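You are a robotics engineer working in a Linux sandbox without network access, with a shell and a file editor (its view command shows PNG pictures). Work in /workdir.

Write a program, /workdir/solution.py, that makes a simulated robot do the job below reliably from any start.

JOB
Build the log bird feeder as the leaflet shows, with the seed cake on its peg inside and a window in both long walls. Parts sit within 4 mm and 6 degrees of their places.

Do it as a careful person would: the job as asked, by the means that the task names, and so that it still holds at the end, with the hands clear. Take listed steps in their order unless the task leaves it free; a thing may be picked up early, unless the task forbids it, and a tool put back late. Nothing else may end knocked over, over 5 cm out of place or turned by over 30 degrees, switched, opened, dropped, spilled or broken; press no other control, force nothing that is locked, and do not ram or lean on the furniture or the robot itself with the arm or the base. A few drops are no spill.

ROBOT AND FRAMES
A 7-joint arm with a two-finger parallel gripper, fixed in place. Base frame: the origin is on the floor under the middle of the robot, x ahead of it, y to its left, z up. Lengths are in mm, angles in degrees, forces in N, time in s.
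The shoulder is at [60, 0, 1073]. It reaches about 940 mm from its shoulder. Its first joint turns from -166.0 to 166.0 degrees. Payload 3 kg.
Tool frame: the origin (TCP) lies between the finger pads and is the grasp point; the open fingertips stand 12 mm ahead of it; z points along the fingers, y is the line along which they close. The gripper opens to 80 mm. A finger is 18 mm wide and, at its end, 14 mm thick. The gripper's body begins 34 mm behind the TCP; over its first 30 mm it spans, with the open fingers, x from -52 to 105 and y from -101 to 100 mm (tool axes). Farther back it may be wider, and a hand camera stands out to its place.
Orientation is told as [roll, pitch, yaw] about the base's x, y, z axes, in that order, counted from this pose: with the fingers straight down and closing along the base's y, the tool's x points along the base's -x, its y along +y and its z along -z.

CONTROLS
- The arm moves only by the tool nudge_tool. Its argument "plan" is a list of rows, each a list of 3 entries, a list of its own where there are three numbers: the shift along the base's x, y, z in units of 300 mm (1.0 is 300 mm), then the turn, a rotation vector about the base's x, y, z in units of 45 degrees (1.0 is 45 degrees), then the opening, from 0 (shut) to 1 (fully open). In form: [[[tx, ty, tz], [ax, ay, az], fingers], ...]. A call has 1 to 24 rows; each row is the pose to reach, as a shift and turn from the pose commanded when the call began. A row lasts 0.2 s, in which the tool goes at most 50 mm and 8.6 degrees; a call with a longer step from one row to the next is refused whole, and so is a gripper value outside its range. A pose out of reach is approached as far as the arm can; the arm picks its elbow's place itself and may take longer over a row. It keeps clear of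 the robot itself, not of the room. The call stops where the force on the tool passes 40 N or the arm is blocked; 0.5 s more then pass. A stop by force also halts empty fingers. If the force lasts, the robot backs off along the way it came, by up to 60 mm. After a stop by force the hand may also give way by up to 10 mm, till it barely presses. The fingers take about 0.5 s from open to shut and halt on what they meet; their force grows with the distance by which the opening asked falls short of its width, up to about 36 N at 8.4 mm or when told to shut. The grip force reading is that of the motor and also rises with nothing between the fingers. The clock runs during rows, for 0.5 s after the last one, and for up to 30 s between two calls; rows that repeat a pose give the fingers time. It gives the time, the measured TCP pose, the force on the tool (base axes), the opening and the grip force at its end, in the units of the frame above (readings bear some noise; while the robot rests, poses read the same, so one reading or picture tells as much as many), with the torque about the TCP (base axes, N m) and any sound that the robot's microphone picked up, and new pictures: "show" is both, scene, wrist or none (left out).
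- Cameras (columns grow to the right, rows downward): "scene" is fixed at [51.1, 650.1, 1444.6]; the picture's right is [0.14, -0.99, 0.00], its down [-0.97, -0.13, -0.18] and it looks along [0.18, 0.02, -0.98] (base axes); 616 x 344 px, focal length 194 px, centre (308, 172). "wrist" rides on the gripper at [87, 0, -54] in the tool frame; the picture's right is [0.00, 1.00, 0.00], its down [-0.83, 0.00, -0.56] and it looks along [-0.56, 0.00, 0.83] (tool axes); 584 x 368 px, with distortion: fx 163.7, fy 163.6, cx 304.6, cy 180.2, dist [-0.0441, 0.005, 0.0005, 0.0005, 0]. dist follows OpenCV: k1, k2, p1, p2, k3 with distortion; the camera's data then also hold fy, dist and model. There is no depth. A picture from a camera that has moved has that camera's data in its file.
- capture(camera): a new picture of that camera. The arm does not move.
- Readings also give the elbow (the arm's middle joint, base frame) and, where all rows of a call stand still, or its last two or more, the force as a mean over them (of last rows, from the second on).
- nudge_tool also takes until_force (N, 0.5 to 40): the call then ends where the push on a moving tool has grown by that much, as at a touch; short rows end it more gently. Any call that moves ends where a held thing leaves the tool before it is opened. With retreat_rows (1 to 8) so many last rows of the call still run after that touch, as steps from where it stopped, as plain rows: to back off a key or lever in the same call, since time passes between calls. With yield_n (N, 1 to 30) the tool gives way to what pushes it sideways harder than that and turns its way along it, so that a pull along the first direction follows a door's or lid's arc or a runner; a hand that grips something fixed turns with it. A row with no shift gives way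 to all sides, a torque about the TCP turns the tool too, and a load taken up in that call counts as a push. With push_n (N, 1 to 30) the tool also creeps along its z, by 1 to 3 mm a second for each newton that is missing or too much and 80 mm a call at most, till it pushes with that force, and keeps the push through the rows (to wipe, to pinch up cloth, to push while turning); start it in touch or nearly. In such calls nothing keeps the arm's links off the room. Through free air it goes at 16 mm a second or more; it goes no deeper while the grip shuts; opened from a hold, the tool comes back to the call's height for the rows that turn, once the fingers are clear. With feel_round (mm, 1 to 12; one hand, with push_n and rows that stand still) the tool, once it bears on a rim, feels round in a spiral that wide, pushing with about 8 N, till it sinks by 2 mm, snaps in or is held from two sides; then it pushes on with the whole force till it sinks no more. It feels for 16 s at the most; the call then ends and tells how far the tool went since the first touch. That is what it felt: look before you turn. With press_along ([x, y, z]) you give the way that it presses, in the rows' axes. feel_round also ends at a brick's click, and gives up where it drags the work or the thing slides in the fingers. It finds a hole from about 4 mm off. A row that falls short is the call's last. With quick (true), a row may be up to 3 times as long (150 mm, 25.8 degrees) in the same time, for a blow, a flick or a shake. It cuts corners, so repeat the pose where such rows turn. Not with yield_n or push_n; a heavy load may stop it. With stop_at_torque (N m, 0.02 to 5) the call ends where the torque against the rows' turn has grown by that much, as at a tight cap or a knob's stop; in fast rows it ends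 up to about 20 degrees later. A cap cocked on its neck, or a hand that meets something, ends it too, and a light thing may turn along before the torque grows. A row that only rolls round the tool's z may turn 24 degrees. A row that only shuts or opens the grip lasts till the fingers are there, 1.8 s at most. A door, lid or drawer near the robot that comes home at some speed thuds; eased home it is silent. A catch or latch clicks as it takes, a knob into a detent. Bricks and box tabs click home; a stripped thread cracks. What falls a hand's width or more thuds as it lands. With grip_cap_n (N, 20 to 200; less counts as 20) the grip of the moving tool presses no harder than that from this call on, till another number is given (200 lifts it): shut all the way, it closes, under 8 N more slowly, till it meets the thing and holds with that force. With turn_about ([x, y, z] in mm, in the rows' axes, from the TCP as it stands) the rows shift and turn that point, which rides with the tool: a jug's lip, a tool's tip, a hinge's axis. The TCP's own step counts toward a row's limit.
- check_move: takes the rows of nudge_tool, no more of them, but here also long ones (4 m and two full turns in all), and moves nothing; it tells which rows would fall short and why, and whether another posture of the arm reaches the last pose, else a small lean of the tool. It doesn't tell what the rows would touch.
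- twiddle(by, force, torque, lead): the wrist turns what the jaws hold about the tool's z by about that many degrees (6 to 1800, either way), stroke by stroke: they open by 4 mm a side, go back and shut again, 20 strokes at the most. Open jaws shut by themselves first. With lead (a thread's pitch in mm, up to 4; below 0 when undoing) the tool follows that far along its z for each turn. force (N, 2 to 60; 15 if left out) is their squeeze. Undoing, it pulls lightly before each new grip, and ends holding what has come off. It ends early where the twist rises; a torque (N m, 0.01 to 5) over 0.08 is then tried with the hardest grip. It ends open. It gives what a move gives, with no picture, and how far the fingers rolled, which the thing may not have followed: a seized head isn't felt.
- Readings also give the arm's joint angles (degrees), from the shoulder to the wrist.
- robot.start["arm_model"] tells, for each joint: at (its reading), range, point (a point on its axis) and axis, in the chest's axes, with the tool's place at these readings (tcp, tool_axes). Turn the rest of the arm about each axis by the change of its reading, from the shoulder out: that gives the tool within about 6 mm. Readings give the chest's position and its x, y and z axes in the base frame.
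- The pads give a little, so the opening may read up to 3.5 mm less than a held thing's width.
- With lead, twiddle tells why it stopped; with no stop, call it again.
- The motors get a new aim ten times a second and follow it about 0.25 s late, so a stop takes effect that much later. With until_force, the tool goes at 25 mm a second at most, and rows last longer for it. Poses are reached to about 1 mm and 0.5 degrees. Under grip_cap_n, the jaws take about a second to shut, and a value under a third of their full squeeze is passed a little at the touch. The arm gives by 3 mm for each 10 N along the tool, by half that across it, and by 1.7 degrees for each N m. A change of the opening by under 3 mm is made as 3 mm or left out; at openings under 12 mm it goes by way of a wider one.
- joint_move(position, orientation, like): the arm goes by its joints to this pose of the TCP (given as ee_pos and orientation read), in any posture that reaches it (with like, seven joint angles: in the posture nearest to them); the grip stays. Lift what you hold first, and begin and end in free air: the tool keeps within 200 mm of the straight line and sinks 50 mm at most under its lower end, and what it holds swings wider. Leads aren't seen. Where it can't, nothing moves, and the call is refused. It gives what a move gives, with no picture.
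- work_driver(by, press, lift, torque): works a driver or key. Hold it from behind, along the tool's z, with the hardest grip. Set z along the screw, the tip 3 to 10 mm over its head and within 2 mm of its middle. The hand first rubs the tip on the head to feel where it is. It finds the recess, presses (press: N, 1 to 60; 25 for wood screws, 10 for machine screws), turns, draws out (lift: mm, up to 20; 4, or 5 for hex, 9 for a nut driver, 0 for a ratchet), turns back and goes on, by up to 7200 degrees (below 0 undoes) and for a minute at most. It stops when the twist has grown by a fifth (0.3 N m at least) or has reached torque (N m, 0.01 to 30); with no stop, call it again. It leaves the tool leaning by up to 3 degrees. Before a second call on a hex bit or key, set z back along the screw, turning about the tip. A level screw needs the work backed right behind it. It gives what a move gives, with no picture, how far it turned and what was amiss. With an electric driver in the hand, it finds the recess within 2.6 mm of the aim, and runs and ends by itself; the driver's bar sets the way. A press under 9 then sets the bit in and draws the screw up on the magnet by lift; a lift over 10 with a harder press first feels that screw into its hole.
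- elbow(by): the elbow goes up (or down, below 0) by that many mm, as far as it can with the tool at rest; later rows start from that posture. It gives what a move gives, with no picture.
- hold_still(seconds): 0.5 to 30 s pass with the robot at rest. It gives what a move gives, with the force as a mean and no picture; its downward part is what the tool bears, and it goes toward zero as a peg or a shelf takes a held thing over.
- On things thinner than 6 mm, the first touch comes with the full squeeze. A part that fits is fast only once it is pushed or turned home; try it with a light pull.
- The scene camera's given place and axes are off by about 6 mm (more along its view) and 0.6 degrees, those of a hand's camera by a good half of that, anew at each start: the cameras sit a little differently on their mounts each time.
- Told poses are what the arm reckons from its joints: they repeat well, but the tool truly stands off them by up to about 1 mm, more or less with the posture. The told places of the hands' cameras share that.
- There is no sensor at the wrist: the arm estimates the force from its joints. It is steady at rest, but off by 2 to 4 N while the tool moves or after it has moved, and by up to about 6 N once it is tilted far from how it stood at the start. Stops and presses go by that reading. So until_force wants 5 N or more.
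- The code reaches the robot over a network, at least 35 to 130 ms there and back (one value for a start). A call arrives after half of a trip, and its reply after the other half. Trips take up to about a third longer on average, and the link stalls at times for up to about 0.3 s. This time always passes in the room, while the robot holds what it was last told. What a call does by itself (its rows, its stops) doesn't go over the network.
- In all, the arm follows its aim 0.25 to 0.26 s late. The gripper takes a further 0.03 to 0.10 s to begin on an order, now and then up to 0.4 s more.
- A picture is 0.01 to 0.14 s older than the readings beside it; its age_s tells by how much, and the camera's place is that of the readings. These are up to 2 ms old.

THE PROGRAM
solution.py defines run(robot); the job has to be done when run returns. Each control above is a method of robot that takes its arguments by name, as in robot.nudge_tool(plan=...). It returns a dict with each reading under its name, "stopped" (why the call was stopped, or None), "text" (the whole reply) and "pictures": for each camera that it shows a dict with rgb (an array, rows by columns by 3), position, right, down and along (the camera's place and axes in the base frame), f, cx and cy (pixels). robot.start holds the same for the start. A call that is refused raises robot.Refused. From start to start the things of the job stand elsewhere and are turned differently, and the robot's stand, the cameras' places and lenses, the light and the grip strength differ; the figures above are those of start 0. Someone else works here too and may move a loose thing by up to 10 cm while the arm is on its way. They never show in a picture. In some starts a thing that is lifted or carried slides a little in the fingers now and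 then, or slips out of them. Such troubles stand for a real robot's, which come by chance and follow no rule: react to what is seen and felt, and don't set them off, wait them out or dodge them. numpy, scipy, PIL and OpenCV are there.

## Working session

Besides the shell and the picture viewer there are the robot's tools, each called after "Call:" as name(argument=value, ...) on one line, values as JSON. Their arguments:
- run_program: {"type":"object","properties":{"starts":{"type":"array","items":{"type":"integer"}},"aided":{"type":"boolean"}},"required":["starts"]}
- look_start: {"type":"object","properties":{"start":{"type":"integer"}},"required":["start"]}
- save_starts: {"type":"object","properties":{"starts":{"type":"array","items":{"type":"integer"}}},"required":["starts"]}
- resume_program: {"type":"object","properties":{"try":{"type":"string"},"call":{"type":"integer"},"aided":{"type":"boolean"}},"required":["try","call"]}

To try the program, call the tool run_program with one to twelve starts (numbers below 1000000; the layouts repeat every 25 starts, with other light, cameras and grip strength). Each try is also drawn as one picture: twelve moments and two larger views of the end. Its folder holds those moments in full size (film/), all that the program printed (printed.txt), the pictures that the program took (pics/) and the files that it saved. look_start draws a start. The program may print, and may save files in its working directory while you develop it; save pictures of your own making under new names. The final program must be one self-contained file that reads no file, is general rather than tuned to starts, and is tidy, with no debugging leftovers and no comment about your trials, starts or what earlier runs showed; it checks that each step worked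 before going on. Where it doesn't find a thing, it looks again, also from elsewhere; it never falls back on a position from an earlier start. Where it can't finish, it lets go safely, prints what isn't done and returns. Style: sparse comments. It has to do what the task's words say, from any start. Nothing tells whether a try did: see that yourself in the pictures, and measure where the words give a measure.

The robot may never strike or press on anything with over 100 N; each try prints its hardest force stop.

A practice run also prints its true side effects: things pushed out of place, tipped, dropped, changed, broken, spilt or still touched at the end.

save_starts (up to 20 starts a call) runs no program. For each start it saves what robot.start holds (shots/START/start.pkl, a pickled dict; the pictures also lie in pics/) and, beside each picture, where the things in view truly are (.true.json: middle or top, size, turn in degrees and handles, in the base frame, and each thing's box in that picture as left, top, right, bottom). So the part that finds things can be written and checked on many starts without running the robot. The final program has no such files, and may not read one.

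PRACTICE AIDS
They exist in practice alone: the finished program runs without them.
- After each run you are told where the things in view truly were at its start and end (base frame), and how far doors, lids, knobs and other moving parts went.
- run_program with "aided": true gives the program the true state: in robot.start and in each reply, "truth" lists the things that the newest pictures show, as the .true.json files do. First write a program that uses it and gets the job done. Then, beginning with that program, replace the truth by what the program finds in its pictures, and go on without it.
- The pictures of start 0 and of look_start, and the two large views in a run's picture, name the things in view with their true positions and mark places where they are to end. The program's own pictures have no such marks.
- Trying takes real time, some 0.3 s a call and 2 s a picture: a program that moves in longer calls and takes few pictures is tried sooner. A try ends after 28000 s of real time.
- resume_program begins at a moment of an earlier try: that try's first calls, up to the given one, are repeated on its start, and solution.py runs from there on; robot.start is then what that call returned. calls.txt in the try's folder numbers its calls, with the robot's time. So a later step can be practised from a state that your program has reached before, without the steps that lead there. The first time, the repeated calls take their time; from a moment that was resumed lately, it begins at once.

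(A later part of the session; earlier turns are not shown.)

```bash
cd /workdir; cat src/a_shapes.py; cat w/st.py; cat w/hooks.py
```

```text
"""Builds the log bird feeder in the leaflet's order, guided by the hand camera. Units: mm, degrees, N."""
import contextlib
import copy
import functools
import itertools
from collections import Counter, namedtuple

import cv2
import numpy as np
from numpy.linalg import inv
from scipy.optimize import least_squares
from scipy.spatial.transform import Rotation

X, Y, Z = np.eye(3)


# ---------------------------------------------------------------- poses

def shift(x=0.0, y=0.0, z=0.0):
    pose = np.eye(4)
    pose[:3, 3] = x, y, z
    return pose


def turn(axis, angle=1.0):
    pose = np.eye(4)
    pose[:3, :3] = Rotation.from_rotvec(np.asarray(axis, float) * angle, degrees=True).as_matrix()
    return pose


def apply(pose, points):
    return np.asarray(points, float) @ pose[:3, :3].T + pose[:3, 3]


def gap(start, goal):
    """Shift and rotation vector from one pose to another, in base axes."""
    rotvec = Rotation.from_matrix(goal[:3, :3] @ start[:3, :3].T).as_rotvec(degrees=True)
    return goal[:3, 3] - start[:3, 3], rotvec


def moved(pose, step, rotvec=(0, 0, 0)):
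    out = pose.copy()
    out[:3, :3] = turn(rotvec)[:3, :3] @ pose[:3, :3]
    out[:3, 3] += step
    return out


def norm(v):
    return np.linalg.norm(v, axis=-1)


def wrap(angle, period=360):
    return (angle + period / 2) % period - period / 2


def heading(v):
    return np.degrees(np.arctan2(v[1], v[0]))


def corner(a, b, opposite):
    """The angle between two sides of a triangle."""
    return np.degrees(np.arccos(np.clip((a * a + b * b - opposite ** 2) / (2 * a * b), -1, 1)))


# ---------------------------------------------------------------- solids, as lists of bounding planes

def plane(normal, point):
    normal = np.array(normal, float) / norm(normal)
    return [*normal, normal @ point]


def box(xs, ys, zs):
    return [side for axis, span in zip((X, Y, Z), (xs, ys, zs))
            for side in ([*-axis, -min(span)], [*axis, max(span)])]


def cone(x, y, zs, radius, top=None, sides=18, squash=1.0):
    lean, scale = 0 if top is None else (radius - top) / (zs[1] - zs[0]), np.array([1, squash, 1])
    ring = [np.array([np.cos(a), np.sin(a), 0]) for a in np.arange(sides) * 2 * np.pi / sides]
    return [[0, 0, -1, -zs[0]], [0, 0, 1, zs[1]]] + [plane(d / scale + lean * Z, d * scale * radius + (x, y, zs[0])) for d in ring]


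def log_solids(length, notch, window=0, y=0.0, z=12.0, sides=(1, -1)):
    """An octagonal log with its axis at (y, z); `window` is the side that is cut out, 1 for the top."""
    half, ys = length / 2, (y - 9, y + 9)
    bevels = [plane((0, a, b), (0, y + 4.5 * a, z + 12 * b)) for a in (1, -1) for b in (1, -1)]
    ramp = lambda d: [plane((-d * 13.4, 0, 7.2 * window), (d * 27, 0, z - 1.4 * window))]
    core = (z - 6 * window, z - 1.4 * window) if window else (z - 6 if -1 in sides else z - 1, z + 6)
    solids = [box((-half, half), ys, core)]
    for s in sides:
        zs = (z + 6 * s, z + 12 * s)
        solids += [box((d * (notch + 9.5), d * half), ys, zs) + bevels for d in (1, -1)]
        if s == window:
            solids += [box((0, d * (notch - 9.5)), ys, zs) + bevels + ramp(d) for d in (1, -1)]
            solids += [box((0, d * half), ys, (z - 1.4 * s, z + 6 * s)) + ramp(d) for d in (1, -1)]
        else:
            solids.append(box((9.5 - notch, notch - 9.5), ys, zs) + bevels)
    return solids


def feet(half, notch, width, depth):
    spans = ((-half, -notch - 9.8), (9.8 - notch, notch - 9.8), (notch + 9.8, half))
    return [box(xs, (-width, width), (0, depth)) for xs in spans]


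class Shape:
    """A union of coloured convex solids, with sample points on its edges and faces."""

    def __init__(self, *groups, rings=(), spacing=3.0):
        self.solids = [np.array(s, float) for _, solids in groups for s in solids]
        hues = [hue for hue, solids in groups for _ in solids]
        edges, faces, corners, skin = [], [], [], []
        for planes, hue in zip(self.solids, hues):
            ends = []
            for i, j, a, b in self.segments(planes):
                ends += [a, b]
                count = max(1, round(norm(b - a) / spacing))
                along = (b - a) / norm(b - a)
                points = a + np.outer((np.arange(count) + 0.5) / count, b - a)
                edges += [(p, along, planes[i, :3], planes[j, :3]) for p in points[self.creased(points, planes[i, :3], along)]]
            corners += ends
            faces += [(p, side[:3], hue) for side in planes for p in self.face_points(planes, side, np.array(ends), 7, 14)]
            skin += [self.face_points(planes, side, np.array(ends), spacing, 200) for side in planes]
        for centre, radius in rings:
            for a in np.arange(12) * np.pi / 6:
                out = np.array([np.cos(a), np.sin(a), 0])
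                edges.append((centre + radius * out, np.cross(Z, out), Z, -out))
        self.points, self.along, self.left, self.right = (np.array(column) for column in zip(*edges))
        self.rounded = (self.left * self.right).sum(1) > 0.92
        self.spots, self.normals, self.hues = (np.array(column) for column in zip(*faces))
        self.corners = np.unique(np.round(corners, 2), axis=0)
        self.skin = np.vstack(skin + [self.points, self.corners]).astype(np.float32)
        self.low, self.high = self.corners.min(0), self.corners.max(0)
        self.middle = (self.low + self.high) / 2
        self.radius = norm(self.corners - self.middle).max()

    @staticmethod
    def segments(planes):
        for i, j in itertools.combinations(range(len(planes)), 2):
            along = np.cross(planes[i, :3], planes[j, :3])
            if norm(along) < 1e-6:
                continue
            along /= norm(along)
            point = np.linalg.solve([planes[i, :3], planes[j, :3], along], [planes[i, 3], planes[j, 3], 0])
            room, rate = planes[:, 3] - planes[:, :3] @ point, planes[:, :3] @ along
            if (room[abs(rate) < 1e-9] < -1e-6).any():
                continue
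            first, last = (room[rate < -1e-9] / rate[rate < -1e-9]).max(), (room[rate > 1e-9] / rate[rate > 1e-9]).min()
            if last - first > 0.4:
                yield i, j, point + first * along, point + last * along

    def creased(self, points, normal, along):
        angles = (np.arange(48) + 0.5) * np.pi / 24
        circle = np.outer(np.cos(angles), normal) + np.outer(np.sin(angles), np.cross(along, normal))
        filled = (self.distance(points[:, None] + 0.15 * circle) < 1e-6).mean(1)
        return (abs(filled - 0.5) > 0.03) & (filled < 0.97)

    def face_points(self, planes, side, corners, spacing, most):
        corners = corners[abs(corners @ side[:3] - side[3]) < 1e-4]
        if len(corners) < 3:
            return np.zeros((0, 3))
        u = np.cross(side[:3], Y if abs(side[0]) > 0.9 else X)
        axes = np.array([u, np.cross(side[:3], u)]) / norm(u)
        flat = corners @ axes.T
        ticks = [a + (b - a) * (np.arange(n) + 0.5) / n
                 for a, b in zip(flat.min(0), flat.max(0)) for n in [int(np.clip((b - a) / spacing, 1, most))]]
        points = np.array(list(itertools.product(*ticks))) @ axes + side[:3] * side[3]
        points = points[(points @ planes[:, :3].T < planes[:, 3] + 1e-4).all(1)]
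        return points[self.distance(points + 0.3 * side[:3]) > 0]

    def distance(self, points):
        """A lower bound of the distance to the shape; below zero inside it."""
        return np.min([(points @ planes[:, :3].T - planes[:, 3]).max(-1) for planes in self.solids], axis=0)

    def hides(self, points, eye):
        hidden = np.zeros(len(points), bool)
        rays = eye - points
        rays[abs(rays) < 1e-9] = 1e-9
        a, b = (self.low - points) / rays, (self.high - points) / rays
        near = np.nonzero(np.maximum(np.minimum(a, b).max(1), 0) <= np.maximum(a, b).min(1) + 1e-6)[0]
        points, rays = points[near], rays[near] / norm(rays[near])[:, None]
        for planes in self.solids if len(near) else ():
            rate = rays @ planes[:, :3].T
            reach = (planes[:, 3] - 0.03 - points @ planes[:, :3].T) / np.where(abs(rate) < 1e-9, 1e-9, rate)
            enter, leave = np.where(rate < -1e-9, reach, -1e9).max(1), np.where(rate > -1e-9, reach, 1e9).min(1)
            hidden[near] |= (enter < leave) & (leave > 0.4)
        return hidden


# ---------------------------------------------------------------- the kit

PALE, BOARD, RUST, DARK, SEED, RED, GREEN, MAT, PAPER = range(9)
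SLOPE = 24.0


def gable_solids():
    solids = feet(82.8, 58, 9, 6)
    for d in (1, -1):
        roof = [plane((d * np.tan(np.radians(SLOPE)), 0, 1), (d * 82.8, 0, 15.6))]
        solids += [box((0, d * 82.8), (-9, 9), (6, 35.6)) + roof, box((d * 7.6, d * 82.8), (-9, 9), (35.6, 60)) + roof]
    return solids


def roof_solids():
    spans = ((-81.8, -48.35), (-39.65, 39.65), (48.35, 81.8))
    return ([box(xs, (-52.8, -20.4), (0, 6.5)) for xs in [(-81.8, 81.8)]] + [box(xs, (-20.4, -8.8), (0, 6.5)) for xs in spans]
            + [box((-81.8, 81.8), (-8.8, 52.8), (0, 6.5))])


# Each part has x along its length and its origin under its middle; the floor's is under the cake's peg.
SHAPES = {
    "floor": Shape((BOARD, [box((-90, 90), (-105, 75), (0, 14.9))]),
                   (RUST, [s for y in (44, -44) for s in log_solids(166, 58, y=y, z=16, sides=(1,))]),
                   (PALE, [cone(0, 0, (14.9, 34.5), 3.9)] + [cone(x, -88, (14.9, 26.7), 2.9) for x in (40, -40)])),
    "cake": Shape((SEED, [cone(0, 0, (0, 23.5), 24.8, sides=30)]), rings=[(z * Z, 5.3) for z in (0, 23.5)]),
    "pinched cake": Shape((SEED, [cone(0, 0, (0.3, 23.5), 24.8, sides=30, squash=0.955)]), rings=[(z * Z, 5.1) for z in (0, 23.5)]),
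    "short log": Shape((PALE, log_solids(138, 44))),
    "notch-up log": Shape((RUST, log_solids(166, 58, window=1))),
    "notch-down log": Shape((RUST, log_solids(166, 58, window=-1))),
    "perch": Shape((GREEN, [s for x in (40, -40) for s in (cone(x, 0, (0, 31.8), 7.9), cone(x, 0, (31.8, 34.9), 7.9, 4.9))]
                    + [box((-40, 40), (-4.8, 4.8), (18.6, 28.6))])),
    "gable": Shape((RUST, gable_solids()), (PALE, [cone(x, 0, (30, 47.6), 3) for x in (45, -45)])),
    "ridge": Shape((RED, feet(85.5, 44, 6.8, 7.6) + [box((-85.5, 85.5), (-6.8, 6.8), (7.6, 39.6))])),
    "roof half": Shape((DARK, roof_solids()), (PALE, [box((-81.3, 81.3), (11.3, 22.6), (6.5, 19.4))])),
    "leaflet": Shape((PAPER, [box((-210, 210), (0, 300), (5, 265))
                              + [plane((0, d * 3 ** 0.5, 1), (0, 150, 264.8)) for d in (1, -1)]]), spacing=4),
}


def piece(kind):
    """The two kinds of window log are one piece, either way up."""
    return "window log" if kind.startswith("notch") else kind
from show import *
import types
_m=types.ModuleType('sol'); _m.__dict__.update(globals()); sys.modules['sol']=_m
def scene_at(run,i,step):
    folder=glob.glob(f'/workdir/runs/{run}*')[0]; rec=pickle.load(open(folder+'/rec.pkl','rb')); r=rec[i]
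    sc=pickle.load(open(f'{folder}/cp_{step}.pkl','rb'))['scene']; old=sc.house
    sc.house=[Part(k,q) for k,q,w in r['parts'] if w=='house']; sc.loose=[Part(k,q) for k,q,w in r['parts'] if w!='house']
    for p,o in zip(sc.house,old): p.step,p.slot=o.step,o.slot
    for p in sc.house+sc.loose: p.pose[:3,:3]=Rotation.from_matrix(p.pose[:3,:3]).as_matrix()
    me=[p for p,(k,q,w) in zip(sc.loose,[x for x in r['parts'] if x[2]!='house']) if w=='me']
    return sc,(me or [None])[0],r
def GD(t): return "at %s dir %s close %s" % (t[:3, 3].round(), t[:3, 2], t[:3, 1])
def with_insets(sc):
    g=sc.ground; g.insets=cv2.distanceTransform(np.uint8(g.mat), cv2.DIST_L2, 5)*6; return sc
_S.step = None
_wrap(Builder, "work_on", lambda b, k: k != _S.step and not b.carried and (_checkpoint(b, k), setattr(_S, "step", k)))
_wrap(Builder, "survey", None, lambda b, c, r: L("survey z %.2f" % b.scene.table, V6(np.eye(4), b.arm.mount), "floor", b.scene.floor.middle, "%.1f" % heading(b.scene.floor.pose[:, 0]), " ".join("%s:%.0f" % (p.kind[:7], 100 * p.score) for p in b.scene.loose)))
_wrap(Builder, "pick", lambda b, g: L("pick", g.part.kind, g.part.middle.round(), "c%.1f" % g.cost, GD(g.tool), "open %.0f" % g.opening), lambda b, c, r, g: r or L("  PICK FAILED", b.arm.width))
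_wrap(Builder, "still_there", lambda b, p, v: p.pose, lambda b, c, r, p, v: (L("  there", r, p.kind, "%.2f" % p.score, V6(c, p.pose)), _rec("there", b, v, p)))
_wrap(Builder, "track_held", lambda b, v: b.held, lambda b, c, r, v: (L("  held %.2f" % b.carried.score, V6(c, b.held), "w", b.arm.width), _rec("held", b, v, b.carried)))
_fh = fit_house
def fit_house(*a): r = _fh(*a); _S.hs = getattr(_S, "hs", []) + [round(r[0], 2)]; return r
_wrap(Builder, "track_house", lambda b, v: (setattr(_S, "hs", []), b.scene.floor.pose)[1], lambda b, c, r, v: L("  house", r, _S.hs, V6(c, b.scene.floor.pose)))
_wrap(Builder, "slot_pose", None, lambda b, c, r, k, s, v: (L("  slot", V6(b.scene.floor.pose @ s, r)), _rec("slot", b, v, b.carried)))
_wrap(Builder, "check_seat", lambda b, p, v: (_S.__dict__.update(sv=v), p.pose)[1], lambda b, c, r, p, v: (L("  seated" if p in b.scene.house else "  NOT SEATED", "%.2f" % p.score, V6(b.scene.floor.pose @ p.slot, p.pose)), _rec("seated", b, v, p)))
_wrap(Builder, "set_aside", lambda b, k: L("  SET ASIDE"))
def _miss(b): return [(k[0], b.lacking(k)) for k in FAMILIES if b.lacking(k)]
_wrap(Builder, "search", lambda b, a: (L("  SEARCH", _miss(b), a), list(b.scene.loose))[1], lambda b, c, r, a: L("  SEARCHED", [(p.kind, p.middle.round(), round(p.score, 2), p.pose[2, :3], p.propped) for p in b.scene.loose if p not in c], "missing", _miss(b)))
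def _spot(b, c, r, views, *a):
    L("   spotted", len(views), a[1:], [(p.kind, p.middle.round(), round(p.score, 2), p.pose[2, :3], p.propped) for p in r])
    b.scene.loose += r
    for v in views[:4]: _rec("spot", b, v, r[0] if r else None)
    b.scene.loose = [p for p in b.scene.loose if p not in r]
    _S.nspot = getattr(_S, "nspot", 0) + 1
    pickle.dump(dict(scene=b.scene, mat=b.mat, views=[(v.n, v.tool, v.w) for v in views], mount=b.arm.mount, args=a), open(f"spot_{_S.nspot}.pkl", "wb"))
_wrap(Builder, "spot_missing", None, _spot)
_wrap(Builder, "find_house", lambda b: b.scene.floor.pose, lambda b, c, r: L("  HOUSE MOVED", V6(c, b.scene.floor.pose)))
_wrap(Builder, "review", None, lambda b, c, r, v, k: r and (L("  GONE", [(p.kind, p.middle) for p in r]), _rec("gone", b, v)))
_wrap(Builder, "back_off", lambda b, p, a: L("  BACK OFF", V6(p, b.arm.pose), b.arm.width))
def _ins(b, seat, *a): _S.seat = seat; _S.b = b; L("  insert from", V6(seat, b.arm.pose @ b.held))
def _ins2(b, c, r, seat, *a): _S.seat = None; L("  inserted" if r < a[0].play + 0.5 else "  INSERT FAILED", "%.1f" % r)
_wrap(Builder, "insert", _ins, _ins2)
_S.seat = None
def _run2(a, c, r, poses, **k):
    if _S.seat is not None: L("    ", "down" if k else "ring", V6(_S.seat, a.pose @ _S.b.held), _S.last["wrist_force"])
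_wrap(Arm, "run", None, _run2)
_wrap(Arm, "grip", None, lambda a, c, r, o, **k: o or L("  grip", a.width, _S.last["finger_force"]))
_wrap(Arm, "straighten", lambda a: _S.last["joint angles"], lambda a, c, r: L("  straighten", c, _S.last["joint angles"]))
_wrap(Builder, "travel", None, lambda b, c, r, g: r or L("  TRAVEL FAILED", polar(g), polar(b.arm.pose), _S.last["joint angles"], [_S.last[k] for k in _S.last if "reach" in k]))
_wrap(Builder, "look_at", None, lambda b, c, r, *a: None)
_wrap(Builder, "track_held", lambda b, v: b.held, lambda b, c, r, v: (abs(V6(c, b.held)).max() > 7 or b.carried.score < 0.35) and L("  SLID", b.carried.kind, "%.2f" % b.carried.score, V6(c, b.held)))
_wrap(Builder, "inspect", lambda b: L("  CHECK") if b.unfinished() else _checkpoint(b, 10))
_wrap(Builder, "supported", None, lambda b, c, r, *a: r or L("  supported False"))
_fs = fit_seat
def fit_seat(kind, seat, views, *a): r = _fs(kind, seat, views, *a); L("    seat" if len(views) == 1 else "    CHECK again", kind, "%.2f" % r.score, V6(seat, r.pose), "%.1f" % norm(r.skin - apply(seat, r.shape.skin)).max()); return r
_wrap(Builder, "push", lambda b, g: (L("  DRAG", g.part.kind, g.part.middle, g.slide, GD(g.part.pose @ g.tool)), g.part.pose)[1], lambda b, c, r, g: L("  DRAGGED", gap(c, g.part.pose), g.part in b.scene.loose))
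def _traced(name):
    f = getattr(Builder, name)
    def g(b):
        try: return f(b)
        except Exception: L(traceback.format_exc()); raise
    setattr(Builder, name, g)
_traced("survey"); _traced("build")
```

```bash
cd /workdir; sed -n 1,330p src/b_vision.py
```

```text
# ---------------------------------------------------------------- pictures

CAMERA = np.array([86.6, 0, -53.7])
PADS = np.array([(4.4, 45.5, 1.6), (4.4, -45.5, 1.6)])
TONES = np.array([[0.267, 0.267, 0.267], [1, 0, -1], [1, -1, 0]], np.float32)


def finger_solids(width, pad=0.0):
    solids = []
    for d in (1, -1):
        inner = width / 2 - pad
        outer = width / 2 + pad
        solids.append(box((-9 - pad, 9 + pad), (d * inner, d * (outer + 14.5)), (-6.5 - pad, 12 + pad)))
        solids.append(box((-10 - pad, 10 + pad), (d * (inner + 4), d * (outer + 26.5)), (-36, -5))
                      + [plane((0, d * 18, 11), (0, d * (outer + 15.5), -6))])
    return solids


class Blocker(Shape):
    """A shape that only ever stands in the way."""

    def __init__(self, solids, low, high):
        self.solids, self.low, self.high = [np.array(s, float) for s in solids], np.array(low), np.array(high)


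class View:
    """A picture of the hand camera; `mount` holds the shared correction of the camera's place."""

    def __init__(self, picture, tool, width, mount):
        self.lens, self.mount = {k: v for k, v in picture.items() if k != "rgb"}, mount
        axes = np.array([picture[k] for k in ("right", "down", "along")]).T
        self.told = shift(*picture["position"])
        self.told[:3, :3] = Rotation.from_matrix(axes).as_matrix()
        self.tool = moved(tool, self.told[:3, 3] - apply(tool, CAMERA))
        self.image = cv2.GaussianBlur(picture["rgb"].astype(np.int16) * 64, (0, 0), 0.6)
        self.hand = Blocker(finger_solids(width, 1.5) + [box((-24, 24), (-110, 110), (-100, -33))],
                            (-25, -110, -100), (25, 110, 15))

    @property
    def pose(self):
        return self.told @ self.mount

    @property
    def eye(self):
        return self.pose[:3, 3]

    def project(self, points):
        p = self.lens
        local = apply(inv(self.pose), points)
        depth = np.maximum(local[..., 2], 1e-3)
        x, y = np.clip(local[..., 0] / depth, -3, 3), np.clip(local[..., 1] / depth, -3, 3)
        k1, k2, p1, p2, k3 = p.get("dist", np.zeros(5))
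        r2 = x * x + y * y
        scale = 1 + r2 * (k1 + r2 * (k2 + r2 * k3))
        return np.stack([(x * scale + 2 * p1 * x * y + p2 * (r2 + 2 * x * x)) * p["f"] + p["cx"],
                         (y * scale + p1 * (r2 + 2 * y * y) + 2 * p2 * x * y) * p.get("fy", p["f"]) + p["cy"]], -1)

    def framed(self, pixels, border=5):
        rows, columns = self.image.shape[:2]
        x, y = pixels[..., 0], pixels[..., 1]
        return (x > border) & (y > border) & (x < columns - 1 - border) & (y < rows - 1 - border)

    def sees(self, points, bodies=()):
        """Which points lie in the picture, hidden neither by the hand nor by the bodies."""
        seen = np.nonzero(self.framed(self.project(points)))[0]
        for shape, pose in [(self.hand, self.tool)] + [(b.shape, b.pose) for b in bodies]:
            back = inv(pose)
            seen = seen[~shape.hides(apply(back, points[seen]), apply(back, self.eye))]
        return seen

    def colours(self, pixels, how=cv2.INTER_LINEAR):
        return cv2.remap(self.image, pixels.astype(np.float32), None, how) / np.float32(64)

    def overlook(self, points):
        """The colours at a grid of points, and how steeply they are seen; 0 where they aren't."""
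        pixels, rays = self.project(points), self.eye - points
        fingertips = self.project(apply(self.tool, (11, 0, 14)))[1] - 4
        steepness = rays[..., 2] / np.sqrt(np.einsum("...a,...a", rays, rays))
        return self.colours(pixels), np.float32(steepness * (self.framed(pixels, 2) & (pixels[..., 1] < fingertips)))

    def edge_strength(self, pixels, normals, reach):
        """The picture's gradient across each edge point, in half pixels out to `reach`."""
        steps = np.arange(-np.ceil(reach) - 1, np.ceil(reach) + 1.1, 0.5)
        line = pixels[:, None] + steps[:, None] * normals[:, None]
        side = 0.8 * normals[:, None, ::-1] * (1, -1)
        profile = sum(self.colours(line + d * side, cv2.INTER_CUBIC) for d in (1, -1)) @ TONES.T / 2
        return steps[1:-1], norm(profile[:, 2:] - profile[:, :-2])

    def find_edges(self, pixels, normals, reach):
        steps, strength = self.edge_strength(pixels, normals, reach)
        inner = strength[:, 1:-1]
        peaks = np.where((inner >= strength[:, :-2]) & (inner > strength[:, 2:]), inner, 0)
        best = (np.sqrt(peaks) * np.exp(-(steps[1:-1] / reach) ** 2)).argmax(1)
        rows = np.arange(len(best))
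        a, b, c = (strength[rows, best + k] for k in range(3))
        return steps[best + 1] + 0.5 * np.clip(0.5 * (a - c) / np.minimum(a - 2 * b + c, -1e-6), -1, 1), peaks[rows, best]


class Part:
    def __init__(self, kind, pose, propped=False):
        self.kind, self.pose, self.propped = kind, pose, propped
        self.score, self.doubtful = 0.0, False
        self.step = self.slot = None

    @property
    def shape(self):
        return SHAPES[self.kind]

    @property
    def middle(self):
        return apply(self.pose, self.shape.middle)

    @property
    def skin(self):
        return apply(self.pose, self.shape.skin)

    @property
    def standing(self):
        return abs(self.pose[2, 0]) > 0.9

    def near(self, others, margin=60):
        return [o for o in others if o is not self and norm(o.middle - self.middle) < o.shape.radius + self.shape.radius + margin]


def visible_edges(part, view, others):
    shape = part.shape
    towards = apply(inv(part.pose), view.eye) - shape.points
    outline = ((shape.left * towards).sum(1) > 0) != ((shape.right * towards).sum(1) > 0)
    chosen = np.nonzero(outline | ~shape.rounded)[0]
    return chosen[view.sees(apply(part.pose, shape.points[chosen]), [part] + part.near(others))]


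def edge_geometry(part, view, chosen):
    """Edge points, their pixels and normals in the picture, and pixels moved per mm along each base axis."""
    points = apply(part.pose, part.shape.points[chosen])
    pixels = view.project(points)
    rates = (view.project(points[:, None] + 0.05 * np.eye(3)) - pixels[:, None]) / 0.05
    along = np.einsum("na,nab->nb", part.shape.along[chosen] @ part.pose[:3, :3].T, rates)
    normals = along[:, ::-1] * (-1, 1) / (norm(along)[:, None] + 1e-9)
    return points, pixels, normals, np.einsum("nab,nb->na", rates, normals)


def edge_terms(part, view, chosen, reach):
    points, pixels, normals, rates = edge_geometry(part, view, chosen)
    error, strength = view.find_edges(pixels, normals, reach)
    weight = np.minimum(strength / 14, 1) ** 2 * np.maximum(1 - (error / reach) ** 2, 0) ** 2 / (1 + (error / (0.35 * reach)) ** 2)
    return points, rates, error, weight


def twist_rates(points, rates, centre):
    return np.hstack([rates, np.radians(np.cross(points - centre, rates))])


FLAT, PROPPED = np.array([20, 20, 1e-3, 1e-3, 1e-3, 20]), np.array([20, 20, 4, 4, 4, 20])


def fit(parts, views, others=(), reaches=(4, 3, 2, 1.5), slack=FLAT, axes=np.eye(3)):
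    """Moves the parts as one onto their edges in the pictures; `slack` is their freedom along and about `axes`."""
    basis = np.kron(np.eye(2), axes)
    stiffness = basis @ np.diag(1 / np.asarray(slack, float) ** 2) @ basis.T
    total = np.zeros(6)
    for i, reach in enumerate(reaches):
        if i == 0 or reach >= 3 and len(parts) == 1 or i == len(reaches) - 2:
            seen = [(part, view, visible_edges(part, view, [*parts, *others])) for part in parts for view in views]
        lhs, rhs, middle = stiffness.copy(), -stiffness @ total, parts[0].middle
        for part, view, chosen in seen:
            if len(chosen):
                points, rates, error, weight = edge_terms(part, view, chosen, reach)
                jacobian = twist_rates(points, rates, middle)
                lhs += jacobian.T @ (jacobian * weight[:, None])
                rhs += jacobian.T @ (weight * error)
        step = np.linalg.solve(lhs, rhs)
        total += step
        for part in parts:
            part.pose = shift(*middle + step[:3]) @ turn(step[3:]) @ shift(*-middle) @ part.pose


def locate_camera(views):
    """A first guess of the camera's place on its mount, from where the dark pads of the open fingers show."""
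    view, spots = views[0], []
    pads, brightest = apply(view.tool, PADS), np.max([v.image[..., 1] for v in views], axis=0)
    for x, y in view.project(pads).astype(int):
        window = brightest[y - 40:y + 40, x - 50:x + 50]
        _, _, stats, centres = cv2.connectedComponentsWithStats(np.uint8(window < 0.7 * window.min() + 0.3 * np.median(window)))
        spots.append(centres[1 + stats[1:, cv2.CC_STAT_AREA].argmax()] + (x - 50, y - 40))

    def misfit(place):
        view.mount[:3, 3] = place
        return (view.project(pads) - spots).ravel()

    misfit(least_squares(misfit, np.zeros(3)).x)


def calibrate(parts, views, table, reaches, stiffness=0.3):
    """Fits the camera's mount, the table's height and the parts lying on it together; returns that height."""
    mount, place = views[0].mount, shift(*views[0].mount[:3, 3])
    prior = np.repeat([stiffness, 20 + 10 * stiffness], 3)
    for i, reach in enumerate(reaches):
        if i % 2 == 0:
            seen = [(k, view, visible_edges(part, view, parts)) for k, part in enumerate(parts) for view in views
                    if norm(part.middle - view.eye) < 2.2 * (view.eye[2] - table)]
        size = 7 + 3 * len(parts)
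        lhs, rhs = np.eye(size) * 0.01, np.zeros(size)
        lhs[:6, :6] += np.diag(prior)
        rhs[:6] -= prior * np.concatenate(gap(place, mount))
        for k, view, chosen in seen:
            if len(chosen):
                points, rates, error, weight = edge_terms(parts[k], view, chosen, reach)
                camera = -twist_rates(points, rates, view.eye) @ np.kron(np.eye(2), view.pose[:3, :3])
                jacobian = np.hstack([camera, twist_rates(points, rates, parts[k].middle)[:, [2, 0, 1, 5]]])
                index = np.r_[:7, 7 + 3 * k:10 + 3 * k]
                lhs[np.ix_(index, index)] += jacobian.T @ (jacobian * weight[:, None])
                rhs[index] += jacobian.T @ (weight * error)
        step = np.linalg.solve(lhs, rhs)
        mount[:] = mount @ shift(*step[:3]) @ turn(step[3:6])
        table += step[6]
        for part, (dx, dy, yaw) in zip(parts, step[7:].reshape(-1, 3)):
            middle = part.middle
            part.pose = shift(*middle + (dx, dy, step[6])) @ turn(Z, yaw) @ shift(*-middle) @ part.pose
    return table


# ---------------------------------------------------------------- finding parts

# Hue and its tolerance, then the ranges of saturation and of brightness, all relative to the table's mat.
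HUES = {PALE: (57, 9, (0.33, 1.2), (-0.5, 1)), BOARD: (56, 9, (0.36, 1.2), (-0.6, 0.6)), RUST: (42, 9, (0.42, 1.6), (-1.6, 0.35)),
        DARK: (42, 20, (0.15, 0.5), (-1.5, -0.1)), SEED: (66, 10, (0.22, 0.8), (-0.3, 1)), RED: (4, 18, (0.5, 3), (-2.5, 0)),
        GREEN: (130, 35, (0.25, 2), (-2, 0.2)), MAT: (0, 1e4, (-1, 0.03), (-1, 1)), PAPER: (50, 25, (0.14, 0.3), (0, 1))}
CELL = 3.0
SHADE = 0.8
HOUSE, FOUND, SURE = 0.2, 0.3, 0.55  # the least evidence for the house, for a part, and for a part beyond doubt


def tint(rgb, mat):
    logs = np.log(np.maximum(rgb, 4) / mat).astype(np.float32)
    red, blue = logs[..., 0] - logs[..., 1], logs[..., 2] - logs[..., 1]
    return np.degrees(np.arctan2(-blue, red)), np.hypot(red, blue), logs[..., 1]


def likeness(tints, hue, shade=0.0):
    angle, saturation, brightness = tints
    centre, spread, (dull, vivid), (dim, bright) = HUES[hue]
    outside = (np.maximum(np.maximum(dull - saturation, saturation - vivid), 0) / 0.07) ** 2
    outside += (np.maximum(np.maximum(dim - shade - brightness, brightness - bright), 0) / 0.2) ** 2
    return np.exp(-outside - (wrap(angle - centre) / spread) ** 4 / 2)


def resting(kind, roll=0, pitch=0):
    """The part's pose when it lies at the origin, rolled about its length or stood on end."""
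    pose = turn(Y, pitch) @ turn(X, roll)
    corners = apply(pose, SHAPES[kind].corners)
    middle = apply(pose, SHAPES[kind].middle)
    return shift(-middle[0], -middle[1], -corners[:, 2].min()) @ pose


def grid(low, high, height, cell):
    x, y = np.meshgrid(*(np.arange(a, b, cell) for a, b in zip(low, high)))
    return np.dstack([x, y, np.full(x.shape, height)])


class Mosaic:
    """The table from above, put together from the views that look at each spot most steeply."""

    def __init__(self, views, low, high, height, cell=CELL):
        self.low, self.cell, self.points = np.array(low, float), cell, grid(low, high, height, cell)
        self.rgb, self.steepness = np.zeros(self.points.shape, np.float32), np.zeros(self.points.shape[:2], np.float32)
        total = self.steepness + np.float32(1e-20)
        for view in views:
            rows, columns = self.cells(view.eye + np.outer((-1.7, 1.7), X + Y) * (view.eye[2] - height))
            window = np.s_[rows[0]:rows[1] + 1, columns[0]:columns[1] + 1]
            rgb, steepness = view.overlook(self.points[window])
            weight = steepness ** 14
            self.rgb[window] += rgb * weight[..., None]
            total[window] += weight
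            self.steepness[window] = np.maximum(self.steepness[window], steepness)
        self.rgb /= total[..., None]

    def covered(self, parts, margin):
        """The cells within `margin` of the parts' outlines."""
        mask = np.zeros(self.rgb.shape[:2], np.uint8)
        for part in parts:
            corners = (apply(part.pose, part.shape.corners)[:, :2] - self.low) / self.cell
            cv2.fillConvexPoly(mask, cv2.convexHull(np.round(corners * 16).astype(np.int32)), 1, shift=4)
        return cv2.distanceTransform(1 - mask, cv2.DIST_L2, 5) <= margin / self.cell

    def cells(self, points):
        index = np.round((np.asarray(points)[..., :2] - self.low) / self.cell).astype(int)
        return np.clip(index[..., 1], 0, len(self.rgb) - 1), np.clip(index[..., 0], 0, self.rgb.shape[1] - 1)


def footprint_kernels(shape, pose):
    """For each colour of the part's top, a kernel that rewards it inside and punishes it around."""
    half = int(shape.radius / CELL) + 5
    top = np.full((2 * half + 1,) * 2, -1)
    spots = apply(pose, shape.spots)
    upward = np.nonzero(shape.normals @ pose[2, :3] > 0.3)[0]
    for k in upward[np.argsort(spots[upward, 2])]:
        column, row = np.round(spots[k, :2] / CELL).astype(int) + half
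        top[row - 1:row + 2, column - 1:column + 2] = shape.hues[k]
    outline = cv2.convexHull(np.round((apply(pose, shape.corners)[:, :2] / CELL + half) * 16).astype(np.int32))
    body = cv2.fillConvexPoly(np.zeros(top.shape, np.uint8), outline, 1, shift=4)
    ring = (cv2.dilate(body, np.ones((7, 7))) - cv2.dilate(body, np.ones((3, 3)))).astype(np.float32)
    ring[:, ~body.any(0)] *= body.sum(1).max() / body.sum(0).max() / 2 + 0.5
    kernels = {hue: ((top == hue) & (body > 0)).astype(np.float32) for hue in set(top[body > 0]) - {-1}}
    kernels = {hue: k for hue, k in kernels.items() if k.sum() > 0.08 * body.sum()}
    main = max(kernels, key=lambda hue: kernels[hue].sum())
    kernels = {hue: k / k.sum() / len(kernels) for hue, k in kernels.items()}
    kernels[main] -= 0.7 * ring / ring.sum()
    return kernels


def best_matches(mosaic, maps, kernels, yaws, count, apart, least=0.3):
    best, best_yaw = np.full(mosaic.rgb.shape[:2], -1, np.float32), np.zeros(mosaic.rgb.shape[:2])
    for yaw in yaws:
        score = 0
        for hue, kernel in kernels.items():
            spin = cv2.getRotationMatrix2D((len(kernel) // 2,) * 2, -float(yaw), 1)
            score = score + cv2.filter2D(maps[hue], -1, cv2.warpAffine(kernel, spin, kernel.shape), borderType=cv2.BORDER_CONSTANT)
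        best_yaw[score > best] = yaw
        best = np.maximum(best, score)
    for _ in range(count):
        cell = np.unravel_index(best.argmax(), best.shape)
        if best[cell] < least:
            return
        yield mosaic.points[cell][:2], best_yaw[cell]
        offset = (mosaic.points - mosaic.points[cell]) @ turn(Z, best_yaw[cell])[:3, :3]
        best[(abs(offset[..., 0]) < apart[0]) & (abs(offset[..., 1]) < apart[1])] = -1
```

```bash
cd /workdir; sed -n 330,620p src/b_vision.py
```

```text
def edge_share(parts, views, others):
    """The share of the parts' edges that the pictures show, with most weight on the least supported direction."""
    found, expected = np.zeros((3, 3)), np.eye(3) * 1e-3
    for part, view in itertools.product(parts, views):
        chosen = visible_edges(part, view, [*parts, *others])
        if len(chosen) >= 10:
            points, pixels, normals, rates = edge_geometry(part, view, chosen)
            error, strength = view.find_edges(pixels, normals, 2)
            jacobian = twist_rates(points, rates, parts[0].middle)[:, [0, 1, 5 if parts[0].kind != "cake" else 2]] / np.median(norm(rates))
            expected += jacobian.T @ jacobian
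            found += jacobian.T @ (jacobian * (np.clip(strength / 4 - 0.5, 0, 1) * np.exp(-(error / 0.9) ** 2))[:, None])
    shares = np.linalg.eigvals(np.linalg.solve(expected, found)).real
    return float(shares.min() + shares.mean()) / 2


def visible_faces(part, view, others):
    """Points on the faces that the picture should show, and their colours."""
    spots, normals = apply(part.pose, part.shape.spots), part.shape.normals @ part.pose[:3, :3].T
    facing = np.nonzero((normals * (view.eye - spots)).sum(1) > 0.4 * norm(view.eye - spots))[0]
    facing = facing[view.sees(spots[facing], [part] + part.near(others))]
    return spots[facing], part.shape.hues[facing]


def colour_share(parts, views, others, mat):
    """The share of the parts' faces that show their colours."""
    matches = [[0]]
    for part, view in itertools.product(parts, views):
        spots, hues = visible_faces(part, view, [*parts, *others])
        if len(spots):
            tints = tint(view.colours(view.project(spots)[None])[0], mat)
            matches += [likeness(tints, hue, SHADE)[hues == hue] for hue in set(hues)]
    return float(np.concatenate(matches).mean())


def evidence(parts, views, others, mat):
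    return edge_share(parts, views, others) * colour_share(parts, views, others, mat)


def nearest_views(views, point, count):
    views = [v for v in views if len(v.sees(point + 20 * np.array([X, -X, Y, -Y]))) > 2]
    return sorted(views, key=lambda v: norm(v.eye - point))[:count]


def overlap(a, b):
    return bool(a.near([b], 0)) and (b.shape.distance(apply(inv(b.pose) @ a.pose, a.shape.spots)) < 1.5).mean() > 0.08


def refit(part, views, others, mat):
    """Fits a loose part to the views and scores it."""
    scale = max([1] + [300 / norm(v.eye - part.middle) for v in views])
    slack = (PROPPED if part.propped or part.standing else FLAT) * (1, 1, 1, 1, 1, 1e-4 if part.kind == "cake" else 1)
    fit([part], views, others, (4 * scale, 3 * scale, 3, 2, 1.5), slack)
    part.score = evidence([part], views, others, mat)
    return part


def settle(part, views, others, mat):
    return refit(part, nearest_views(views, part.middle, 3), others, mat)


def prop(part, others, table):
    """Lifts a part that lies on the table onto the others in its way, to the line that bears its middle highest."""
    xs = np.linspace(-1, 1, 20) * part.shape.high[0]
    points = (np.vstack([p.skin for p in others]) - (*part.middle[:2], table)) @ turn(Z, heading(part.pose[:, 0]))[:3, :3]
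    points = points[abs(points[:, 1]) < 7]
    tops = np.array([points[abs(points[:, 0] - x) < 4.5, 2].max(initial=0) for x in xs])
    slopes = (tops[10:] - tops[:10, None]) / (xs[10:] - xs[:10, None])
    heights = tops[10:] - slopes * xs[10:]
    tilt = np.degrees(np.arctan(slopes.flat[heights.argmax()]))
    part.pose, part.propped = moved(part.pose, heights.max() * Z, tilt * np.cross(part.pose[:3, 0], Z)), True
    return part


def guesses(family, spot, yaw, table):
    for kind, roll in family:
        for flip in (0, 180) if kind in ("floor", "roof half") or roll % 180 else (0,):
            yield Part(kind, shift(spot[0], spot[1], table) @ turn(Z, yaw + flip) @ resting(kind, roll), propped=roll % 45 > 0)


def freedom(part, views, others, table, mat):
    """The share of the ground just round the part that shows no unknown wood."""
    outline = np.vstack([part.skin[::25] * (1, 1, 0) + (dx, dy, table) for dx in (-10, 10) for dy in (-10, 10)])
    pixels = [(view, view.project(outline[view.sees(outline, [part] + part.near(others))])) for view in nearest_views(views, part.middle, 3)]
    return np.concatenate([[1]] + [warmth(view.colours(seen[None])[0], mat) < 0.42 for view, seen in pixels if len(seen)]).mean()


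def tell_window(part, views, others, mat):
    """Settles on which side a window log is cut out, by what shows through it; it stays doubtful if the views don't tell."""
    wood = {}
    for kind, z in (("notch-up log", 21.5), ("notch-down log", 2.5)):
        gap_points, shares = np.array(list(itertools.product(np.linspace(-22, 22, 9), (-4, 0, 4), [z]))), [[0.5] * 6]
        for view in nearest_views(views, part.middle, 8):
            eye = apply(inv(part.pose), view.eye)
            beyond = gap_points + 40 * (gap_points - eye) / norm(gap_points - eye)[:, None]
            clear = apply(part.pose, gap_points[~np.any([SHAPES[kind].hides(beyond + d * Y, eye) for d in (1.5, -1.5)], axis=0)])
            pixels = view.project(clear[view.sees(clear, part.near(others))])
            shares += [likeness(tint(view.colours(pixels[None])[0], mat), RUST, SHADE)] if len(pixels) else []
        wood[kind] = np.concatenate(shares).mean()
    part.doubtful = np.ptp(list(wood.values())) < 0.35
    part.kind = part.kind if part.doubtful else min(wood, key=wood.get)


def identify(part, family, views, others, table, mat):
    """The member of the family that fits best about where this part lies."""
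    tried = []
    for nudge in ((0, 0), (0, 7), (0, -7), (10, 0), (-10, 0), (0, 13), (0, -13)):
        yaw = heading(part.pose[:, 0])
        for guess in guesses(family, part.middle + turn(Z, yaw)[:3, :2] @ nudge, yaw, table):
            tried.append(settle(prop(guess, others, table) if part.propped else guess, views, others, mat))
        best = max(tried, key=lambda p: p.score - 0.06 * p.propped)
        if best.score > SURE:
            break
        part = best if best.score > FOUND else part
    for _ in range(2):
        if best.propped and FOUND / 2 < best.score < SURE:
            best = max(best, settle(copy.copy(best), views, others, mat), key=lambda p: p.score)
    if best.score < SURE:
        best.score *= min(freedom(best, views, others, table, mat) / 0.9, 1) ** 4
    if piece(best.kind) == "window log":
        tell_window(best, views, others, mat)
    return best


def distinct(parts, known):
    """The best of the parts first, without those that stand in another's place."""
    kept = []
    for part in sorted(parts, key=lambda p: -p.score):
        if not any(overlap(part, p) or overlap(p, part) for p in [*kept, *known]):
            kept.append(part)
    return kept


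def candidates(kind, roll, count, views, low, high, table, mat, known, lift=0):
    """Spots and headings where the colours of a part show, if it lies this high over the table."""
    shape, rest = SHAPES[kind], resting(kind, roll)
    extent = np.ptp(apply(rest, shape.corners), axis=0)
    mosaic = Mosaic(views, low, high, table + lift + (10 if kind == "roof half" else min(0.7 * extent[2], 24)))
    kernels, tints, unclaimed = footprint_kernels(shape, rest), tint(mosaic.rgb, mat), ~mosaic.covered(known, 3)
    maps = {hue: likeness(tints, hue) * np.maximum(unclaimed, 0.5 * (lift > 0)) for hue in kernels}
    yaws = [0] if kind == "cake" else np.arange(0, 360 if kind in ("floor", "roof half") or roll % 180 else 180, 4)
    return best_matches(mosaic, maps, kernels, yaws, count, extent * (0.5, 0.8, 0))


def detect(family, count, views, low, high, table, mat, known=(), least=0.2, lifts=(0,)):
    """Finds up to `count` parts on the table or, with lifts, on the known ones; a family lists look-alikes as (kind, roll)."""
    found = []
    for (kind, roll), lift in itertools.product(family, lifts):
        for spot, yaw in candidates(kind, roll, 2 * count + 2, views, low, high, table, mat, known, lift) if roll % 90 == 0 else ():
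            found += [settle(prop(p, known, table) if lift else p, views, known, mat) for p in guesses([(kind, roll)], spot, yaw, table)]
    chosen = distinct([p for p in found if p.score > least / 5], known)[:count + 4]
    for k, part in enumerate(chosen):
        others = [p for p in chosen if p is not part and p.score > FOUND / 2] + list(known)
        chosen[k] = identify(part, family, views, others, table, mat)
    return distinct([p for p in chosen if p.score > least], known)[:count]


def trace(part, views, others, mat):
    """A part that was left standing on end, wherever the pictures show it best near there."""
    offsets, spots = grid((-120, -120), (121, 121), 0, 4).reshape(-1, 3), apply(part.pose, part.shape.spots[::8])
    match = sum(likeness(tint(v.colours(v.project(spots + offsets[:, None])), mat), part.shape.hues[0], SHADE).mean(1) for v in views)
    middle = part.middle + offsets[np.argmax(match - norm(offsets) / 1e3)]
    trials = [Part(part.kind, shift(*middle) @ turn(Z, yaw) @ shift(*-part.middle) @ part.pose) for yaw in range(-45, 46, 15)]
    return max((refit(trial, views, others, mat) for trial in trials), key=lambda p: p.score)


def fit_house(house, moves, views, others, mat):
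    """The evidence for the house and its parts as fitted, from the best of the moves."""
    trials = [[Part(p.kind, move @ p.pose) for p in house] for move in moves]
    for trial in trials:
        fit(trial, views, trial[0].near(others), (6, 4, 2.5, 1.5), (3, 3, 0.3, 1e-3, 1e-3, 2))
    return max(((evidence(trial, views, others, mat), trial) for trial in trials), key=lambda pair: pair[0])


def fit_seat(kind, seat, views, others, mat):
    """A part as it sits in its seat, or on top of it, or leans there."""
    trials = []
    for height, pitch, roll in ((0, 0, 0), (6, 0, 0), (3, 3, 0), (3, -3, 0), (1, 0, 10), (1, 0, -10), (2.5, 0, 20), (2.5, 0, -20)):
        trial = Part(kind, moved(seat, height * Z) @ shift(z=10) @ turn(Y, pitch) @ turn(X, roll) @ shift(z=-10))
        fit([trial], views, others, (5, 3, 2, 1.5), (2, 2, 2, 1, 2, 1), seat[:3, :3])
        trial.score = evidence([trial], views, others, mat)
        trials.append(trial)
    return max(trials, key=lambda p: p.score + 0.05 * (p is trials[0]))


def house_moves(house, view, others, mat, count):
    """Shifts and turns on the table that bring the house's colours to where the picture shows them, the best first."""
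    centre, floor, options = house[0].middle, house[0].shape, []
    tints = tint(view.image / np.float32(64), mat)
    maps = np.array([cv2.GaussianBlur(likeness(tints, hue, SHADE), (0, 0), 2) for hue in range(len(HUES))])
    offsets = grid((-132, -132), (133, 133), 0, 6).reshape(-1, 3)
    rim = np.array([(x, y, 0) for x, y in itertools.product(*np.linspace(floor.low - 9, floor.high + 9, 16).T[:2])])
    rim = rim[floor.distance(rim) > 8]
    for yaw in range(-60, 61, 5):
        spin = shift(*centre) @ turn(Z, yaw) @ shift(*-centre)
        turned = [Part(p.kind, spin @ p.pose) for p in house]
        spots, hues = map(np.concatenate, zip(*(visible_faces(p, view, turned + others) for p in turned)))
        around = apply(turned[0].pose, rim)
        around, every = around[view.sees(around, turned + others)], len(spots) // 150 + 1
        spots, hues = np.vstack([spots[::every], around]), np.concatenate([hues[::every], np.full(len(around), MAT)])
        pixels = view.project(spots + offsets[:, None])
        x, y = np.moveaxis(np.int32(pixels * view.framed(pixels)[..., None]), -1, 0)
        scores = maps[hues, y, x].mean(1)
        options.append((scores.max(), shift(*offsets[scores.argmax()]) @ spin))
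    return [move for _, move in sorted(options, key=lambda option: -option[0])[:count]]


def find_leaflet(views, low, high, table, mat, facing):
    """The leaflet, in a list; it stands like a tent and is found by its lower edge on the mat."""
    mosaic = Mosaic(views, low, high, table + 5)
    maps = {hue: likeness(tint(mosaic.rgb, mat), hue) for hue in (PAPER, MAT)}
    x, y = np.meshgrid(*[np.arange(-80, 81) * CELL] * 2)
    sheet = (abs(x) < 210) & (y > 0) & (y < 40)
    around = (abs(x) < 235) & (y > -20) & (y < 40) & ~sheet
    sheet, around = np.float32(sheet / sheet.sum()), np.float32(around / around.sum())
    kernels = {PAPER: sheet - around, MAT: around - sheet}
    for spot, yaw in best_matches(mosaic, maps, kernels, facing - 90 + np.arange(-60, 61, 2), 1, (0, 0), 0.8):
        leaflet = Part("leaflet", shift(*spot, table) @ turn(Z, yaw))
        fit([leaflet], sorted(views, key=lambda v: norm(v.eye - leaflet.pose[:3, 3]))[:5], reaches=(6, 4, 3, 2))
        return [leaflet]
    return []


class Ground:
    """The extent of the mat, and points that outline unknown things on it."""

    def __init__(self, views, low, high, table, mat, known):
        self.mosaic = Mosaic(views, low, high, table, 6.0)
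        claimed = np.any([self.mosaic.covered([p], np.clip(0.6 * p.shape.high[2], 12, 30)) for p in known], axis=0)
        bare = (likeness(tint(self.mosaic.rgb, mat), MAT) > 0.5) & (self.mosaic.steepness > 0.6)
        _, labels = cv2.connectedComponents(cv2.erode(np.uint8(bare), np.ones((3, 3))))
        beside = labels[self.mosaic.covered(known[:1], 60) & (labels > 0)]
        outline = cv2.convexHull(cv2.findNonZero(np.uint8(labels == np.bincount(beside, minlength=2).argmax())))
        self.mat = cv2.fillConvexPoly(np.zeros_like(labels, np.uint8), outline, 1) > 0
        self.insets = cv2.distanceTransform(np.uint8(self.mat), cv2.DIST_L2, 5) * self.mosaic.cell
        heights, misfits = np.r_[8:80:8, 80:280:20], []
        solid = unknown = self.mat & ~claimed
        for height in heights:
            rgb, steepness = map(np.array, zip(*(view.overlook(np.resize(self.mosaic.points[solid] + height * Z, (solid.sum() // 500 + 1, 500, 3)))
                                                 for view in views)))
            rgb, seen = rgb.reshape(len(views), -1, 3)[:, :solid.sum()], steepness.reshape(len(views), -1)[:, :solid.sum()] > 0.45
            colours, spread, filled = np.log(rgb + 10), np.full(solid.shape, 0.4), solid.copy()
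            colours -= (colours * seen[..., None]).sum(0) / (seen.sum(0)[..., None] + 1e-6)
            spread[solid] = np.minimum(((norm(colours) * seen).sum(0) + 0.05) / np.maximum(seen.sum(0) - 1, 0.1), 0.4)
            filled[solid] = ~((likeness(tint(rgb, mat), MAT) > 0.5) & seen).any(0)
            solid, unknown = filled, filled if height == heights[0] else unknown
            misfits.append(np.where(solid, cv2.blur(spread * unknown, (7, 7)), np.inf))
        tops = cv2.dilate(np.float32(heights[np.argmin(misfits, axis=0)] * unknown), np.ones((3, 3)))
        self.clutter = self.mosaic.points[unknown] + np.outer(tops[unknown] + 8, Z)

    def explain(self, part):
        """Forgets the unknown things that were this part."""
        points = apply(inv(part.pose), self.clutter * (1, 1, 0) + part.middle * Z)
        self.clutter = self.clutter[part.shape.distance(points) > 24]

    def holds(self, points):
        return self.mat[self.mosaic.cells(points)].all(-1)

    def exposure(self, points):
        """By how much the points are nearer to the mat's edge than is safe."""
        return np.maximum(110 - self.insets[self.mosaic.cells(points)], 0)


def warmth(rgb, mat):
    red, _, blue = np.moveaxis(rgb / mat, -1, 0)
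    return (red - blue) / (red + 0.16)


def table_height(views, low, high, mat):
    """The height at which the views agree best on the wooden things."""
    def agreement(height):
        rgb, steepness = map(np.array, zip(*(view.overlook(grid(low, high, height, 8.0)) for view in views)))
        seen = steepness > 0.6
        warm = np.clip(warmth(rgb, mat) - 0.23, 0, 0.2) * seen
        pairs = warm.sum(0) ** 2 - (warm ** 2).sum(0)
        return pairs.sum() / (((warm ** 2).sum(0) * (seen.sum(0) - 1)).sum() + 1e-6)

    rough = max(np.arange(560, views[0].eye[2] - 150, 20), key=agreement)
    return max(rough + np.arange(-16, 17, 2), key=agreement) - 10


def find_table(views, low, high):
    """The table's height and the colour of its grey mat; the hand's white body shows the light's colour."""
    grey = np.median([view.image[-8:, 250:350] for view in views], axis=(0, 1, 2)) / 64 * (0.68, 0.73, 0.76)
    table = table_height(views, low, high, grey)
    mosaic = Mosaic(views, low, high, table, 6.0)
    around = cv2.blur(np.float32(warmth(mosaic.rgb, grey) > 0.33), (20, 20)) > 0.15
    plain = np.vstack([mosaic.rgb[around & (tint(mosaic.rgb, grey)[1] < 0.1) & (mosaic.steepness > 0.6)], grey])
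    return table, np.median(plain[plain[:, 1] >= np.percentile(plain[:, 1], 35)], axis=0)
```

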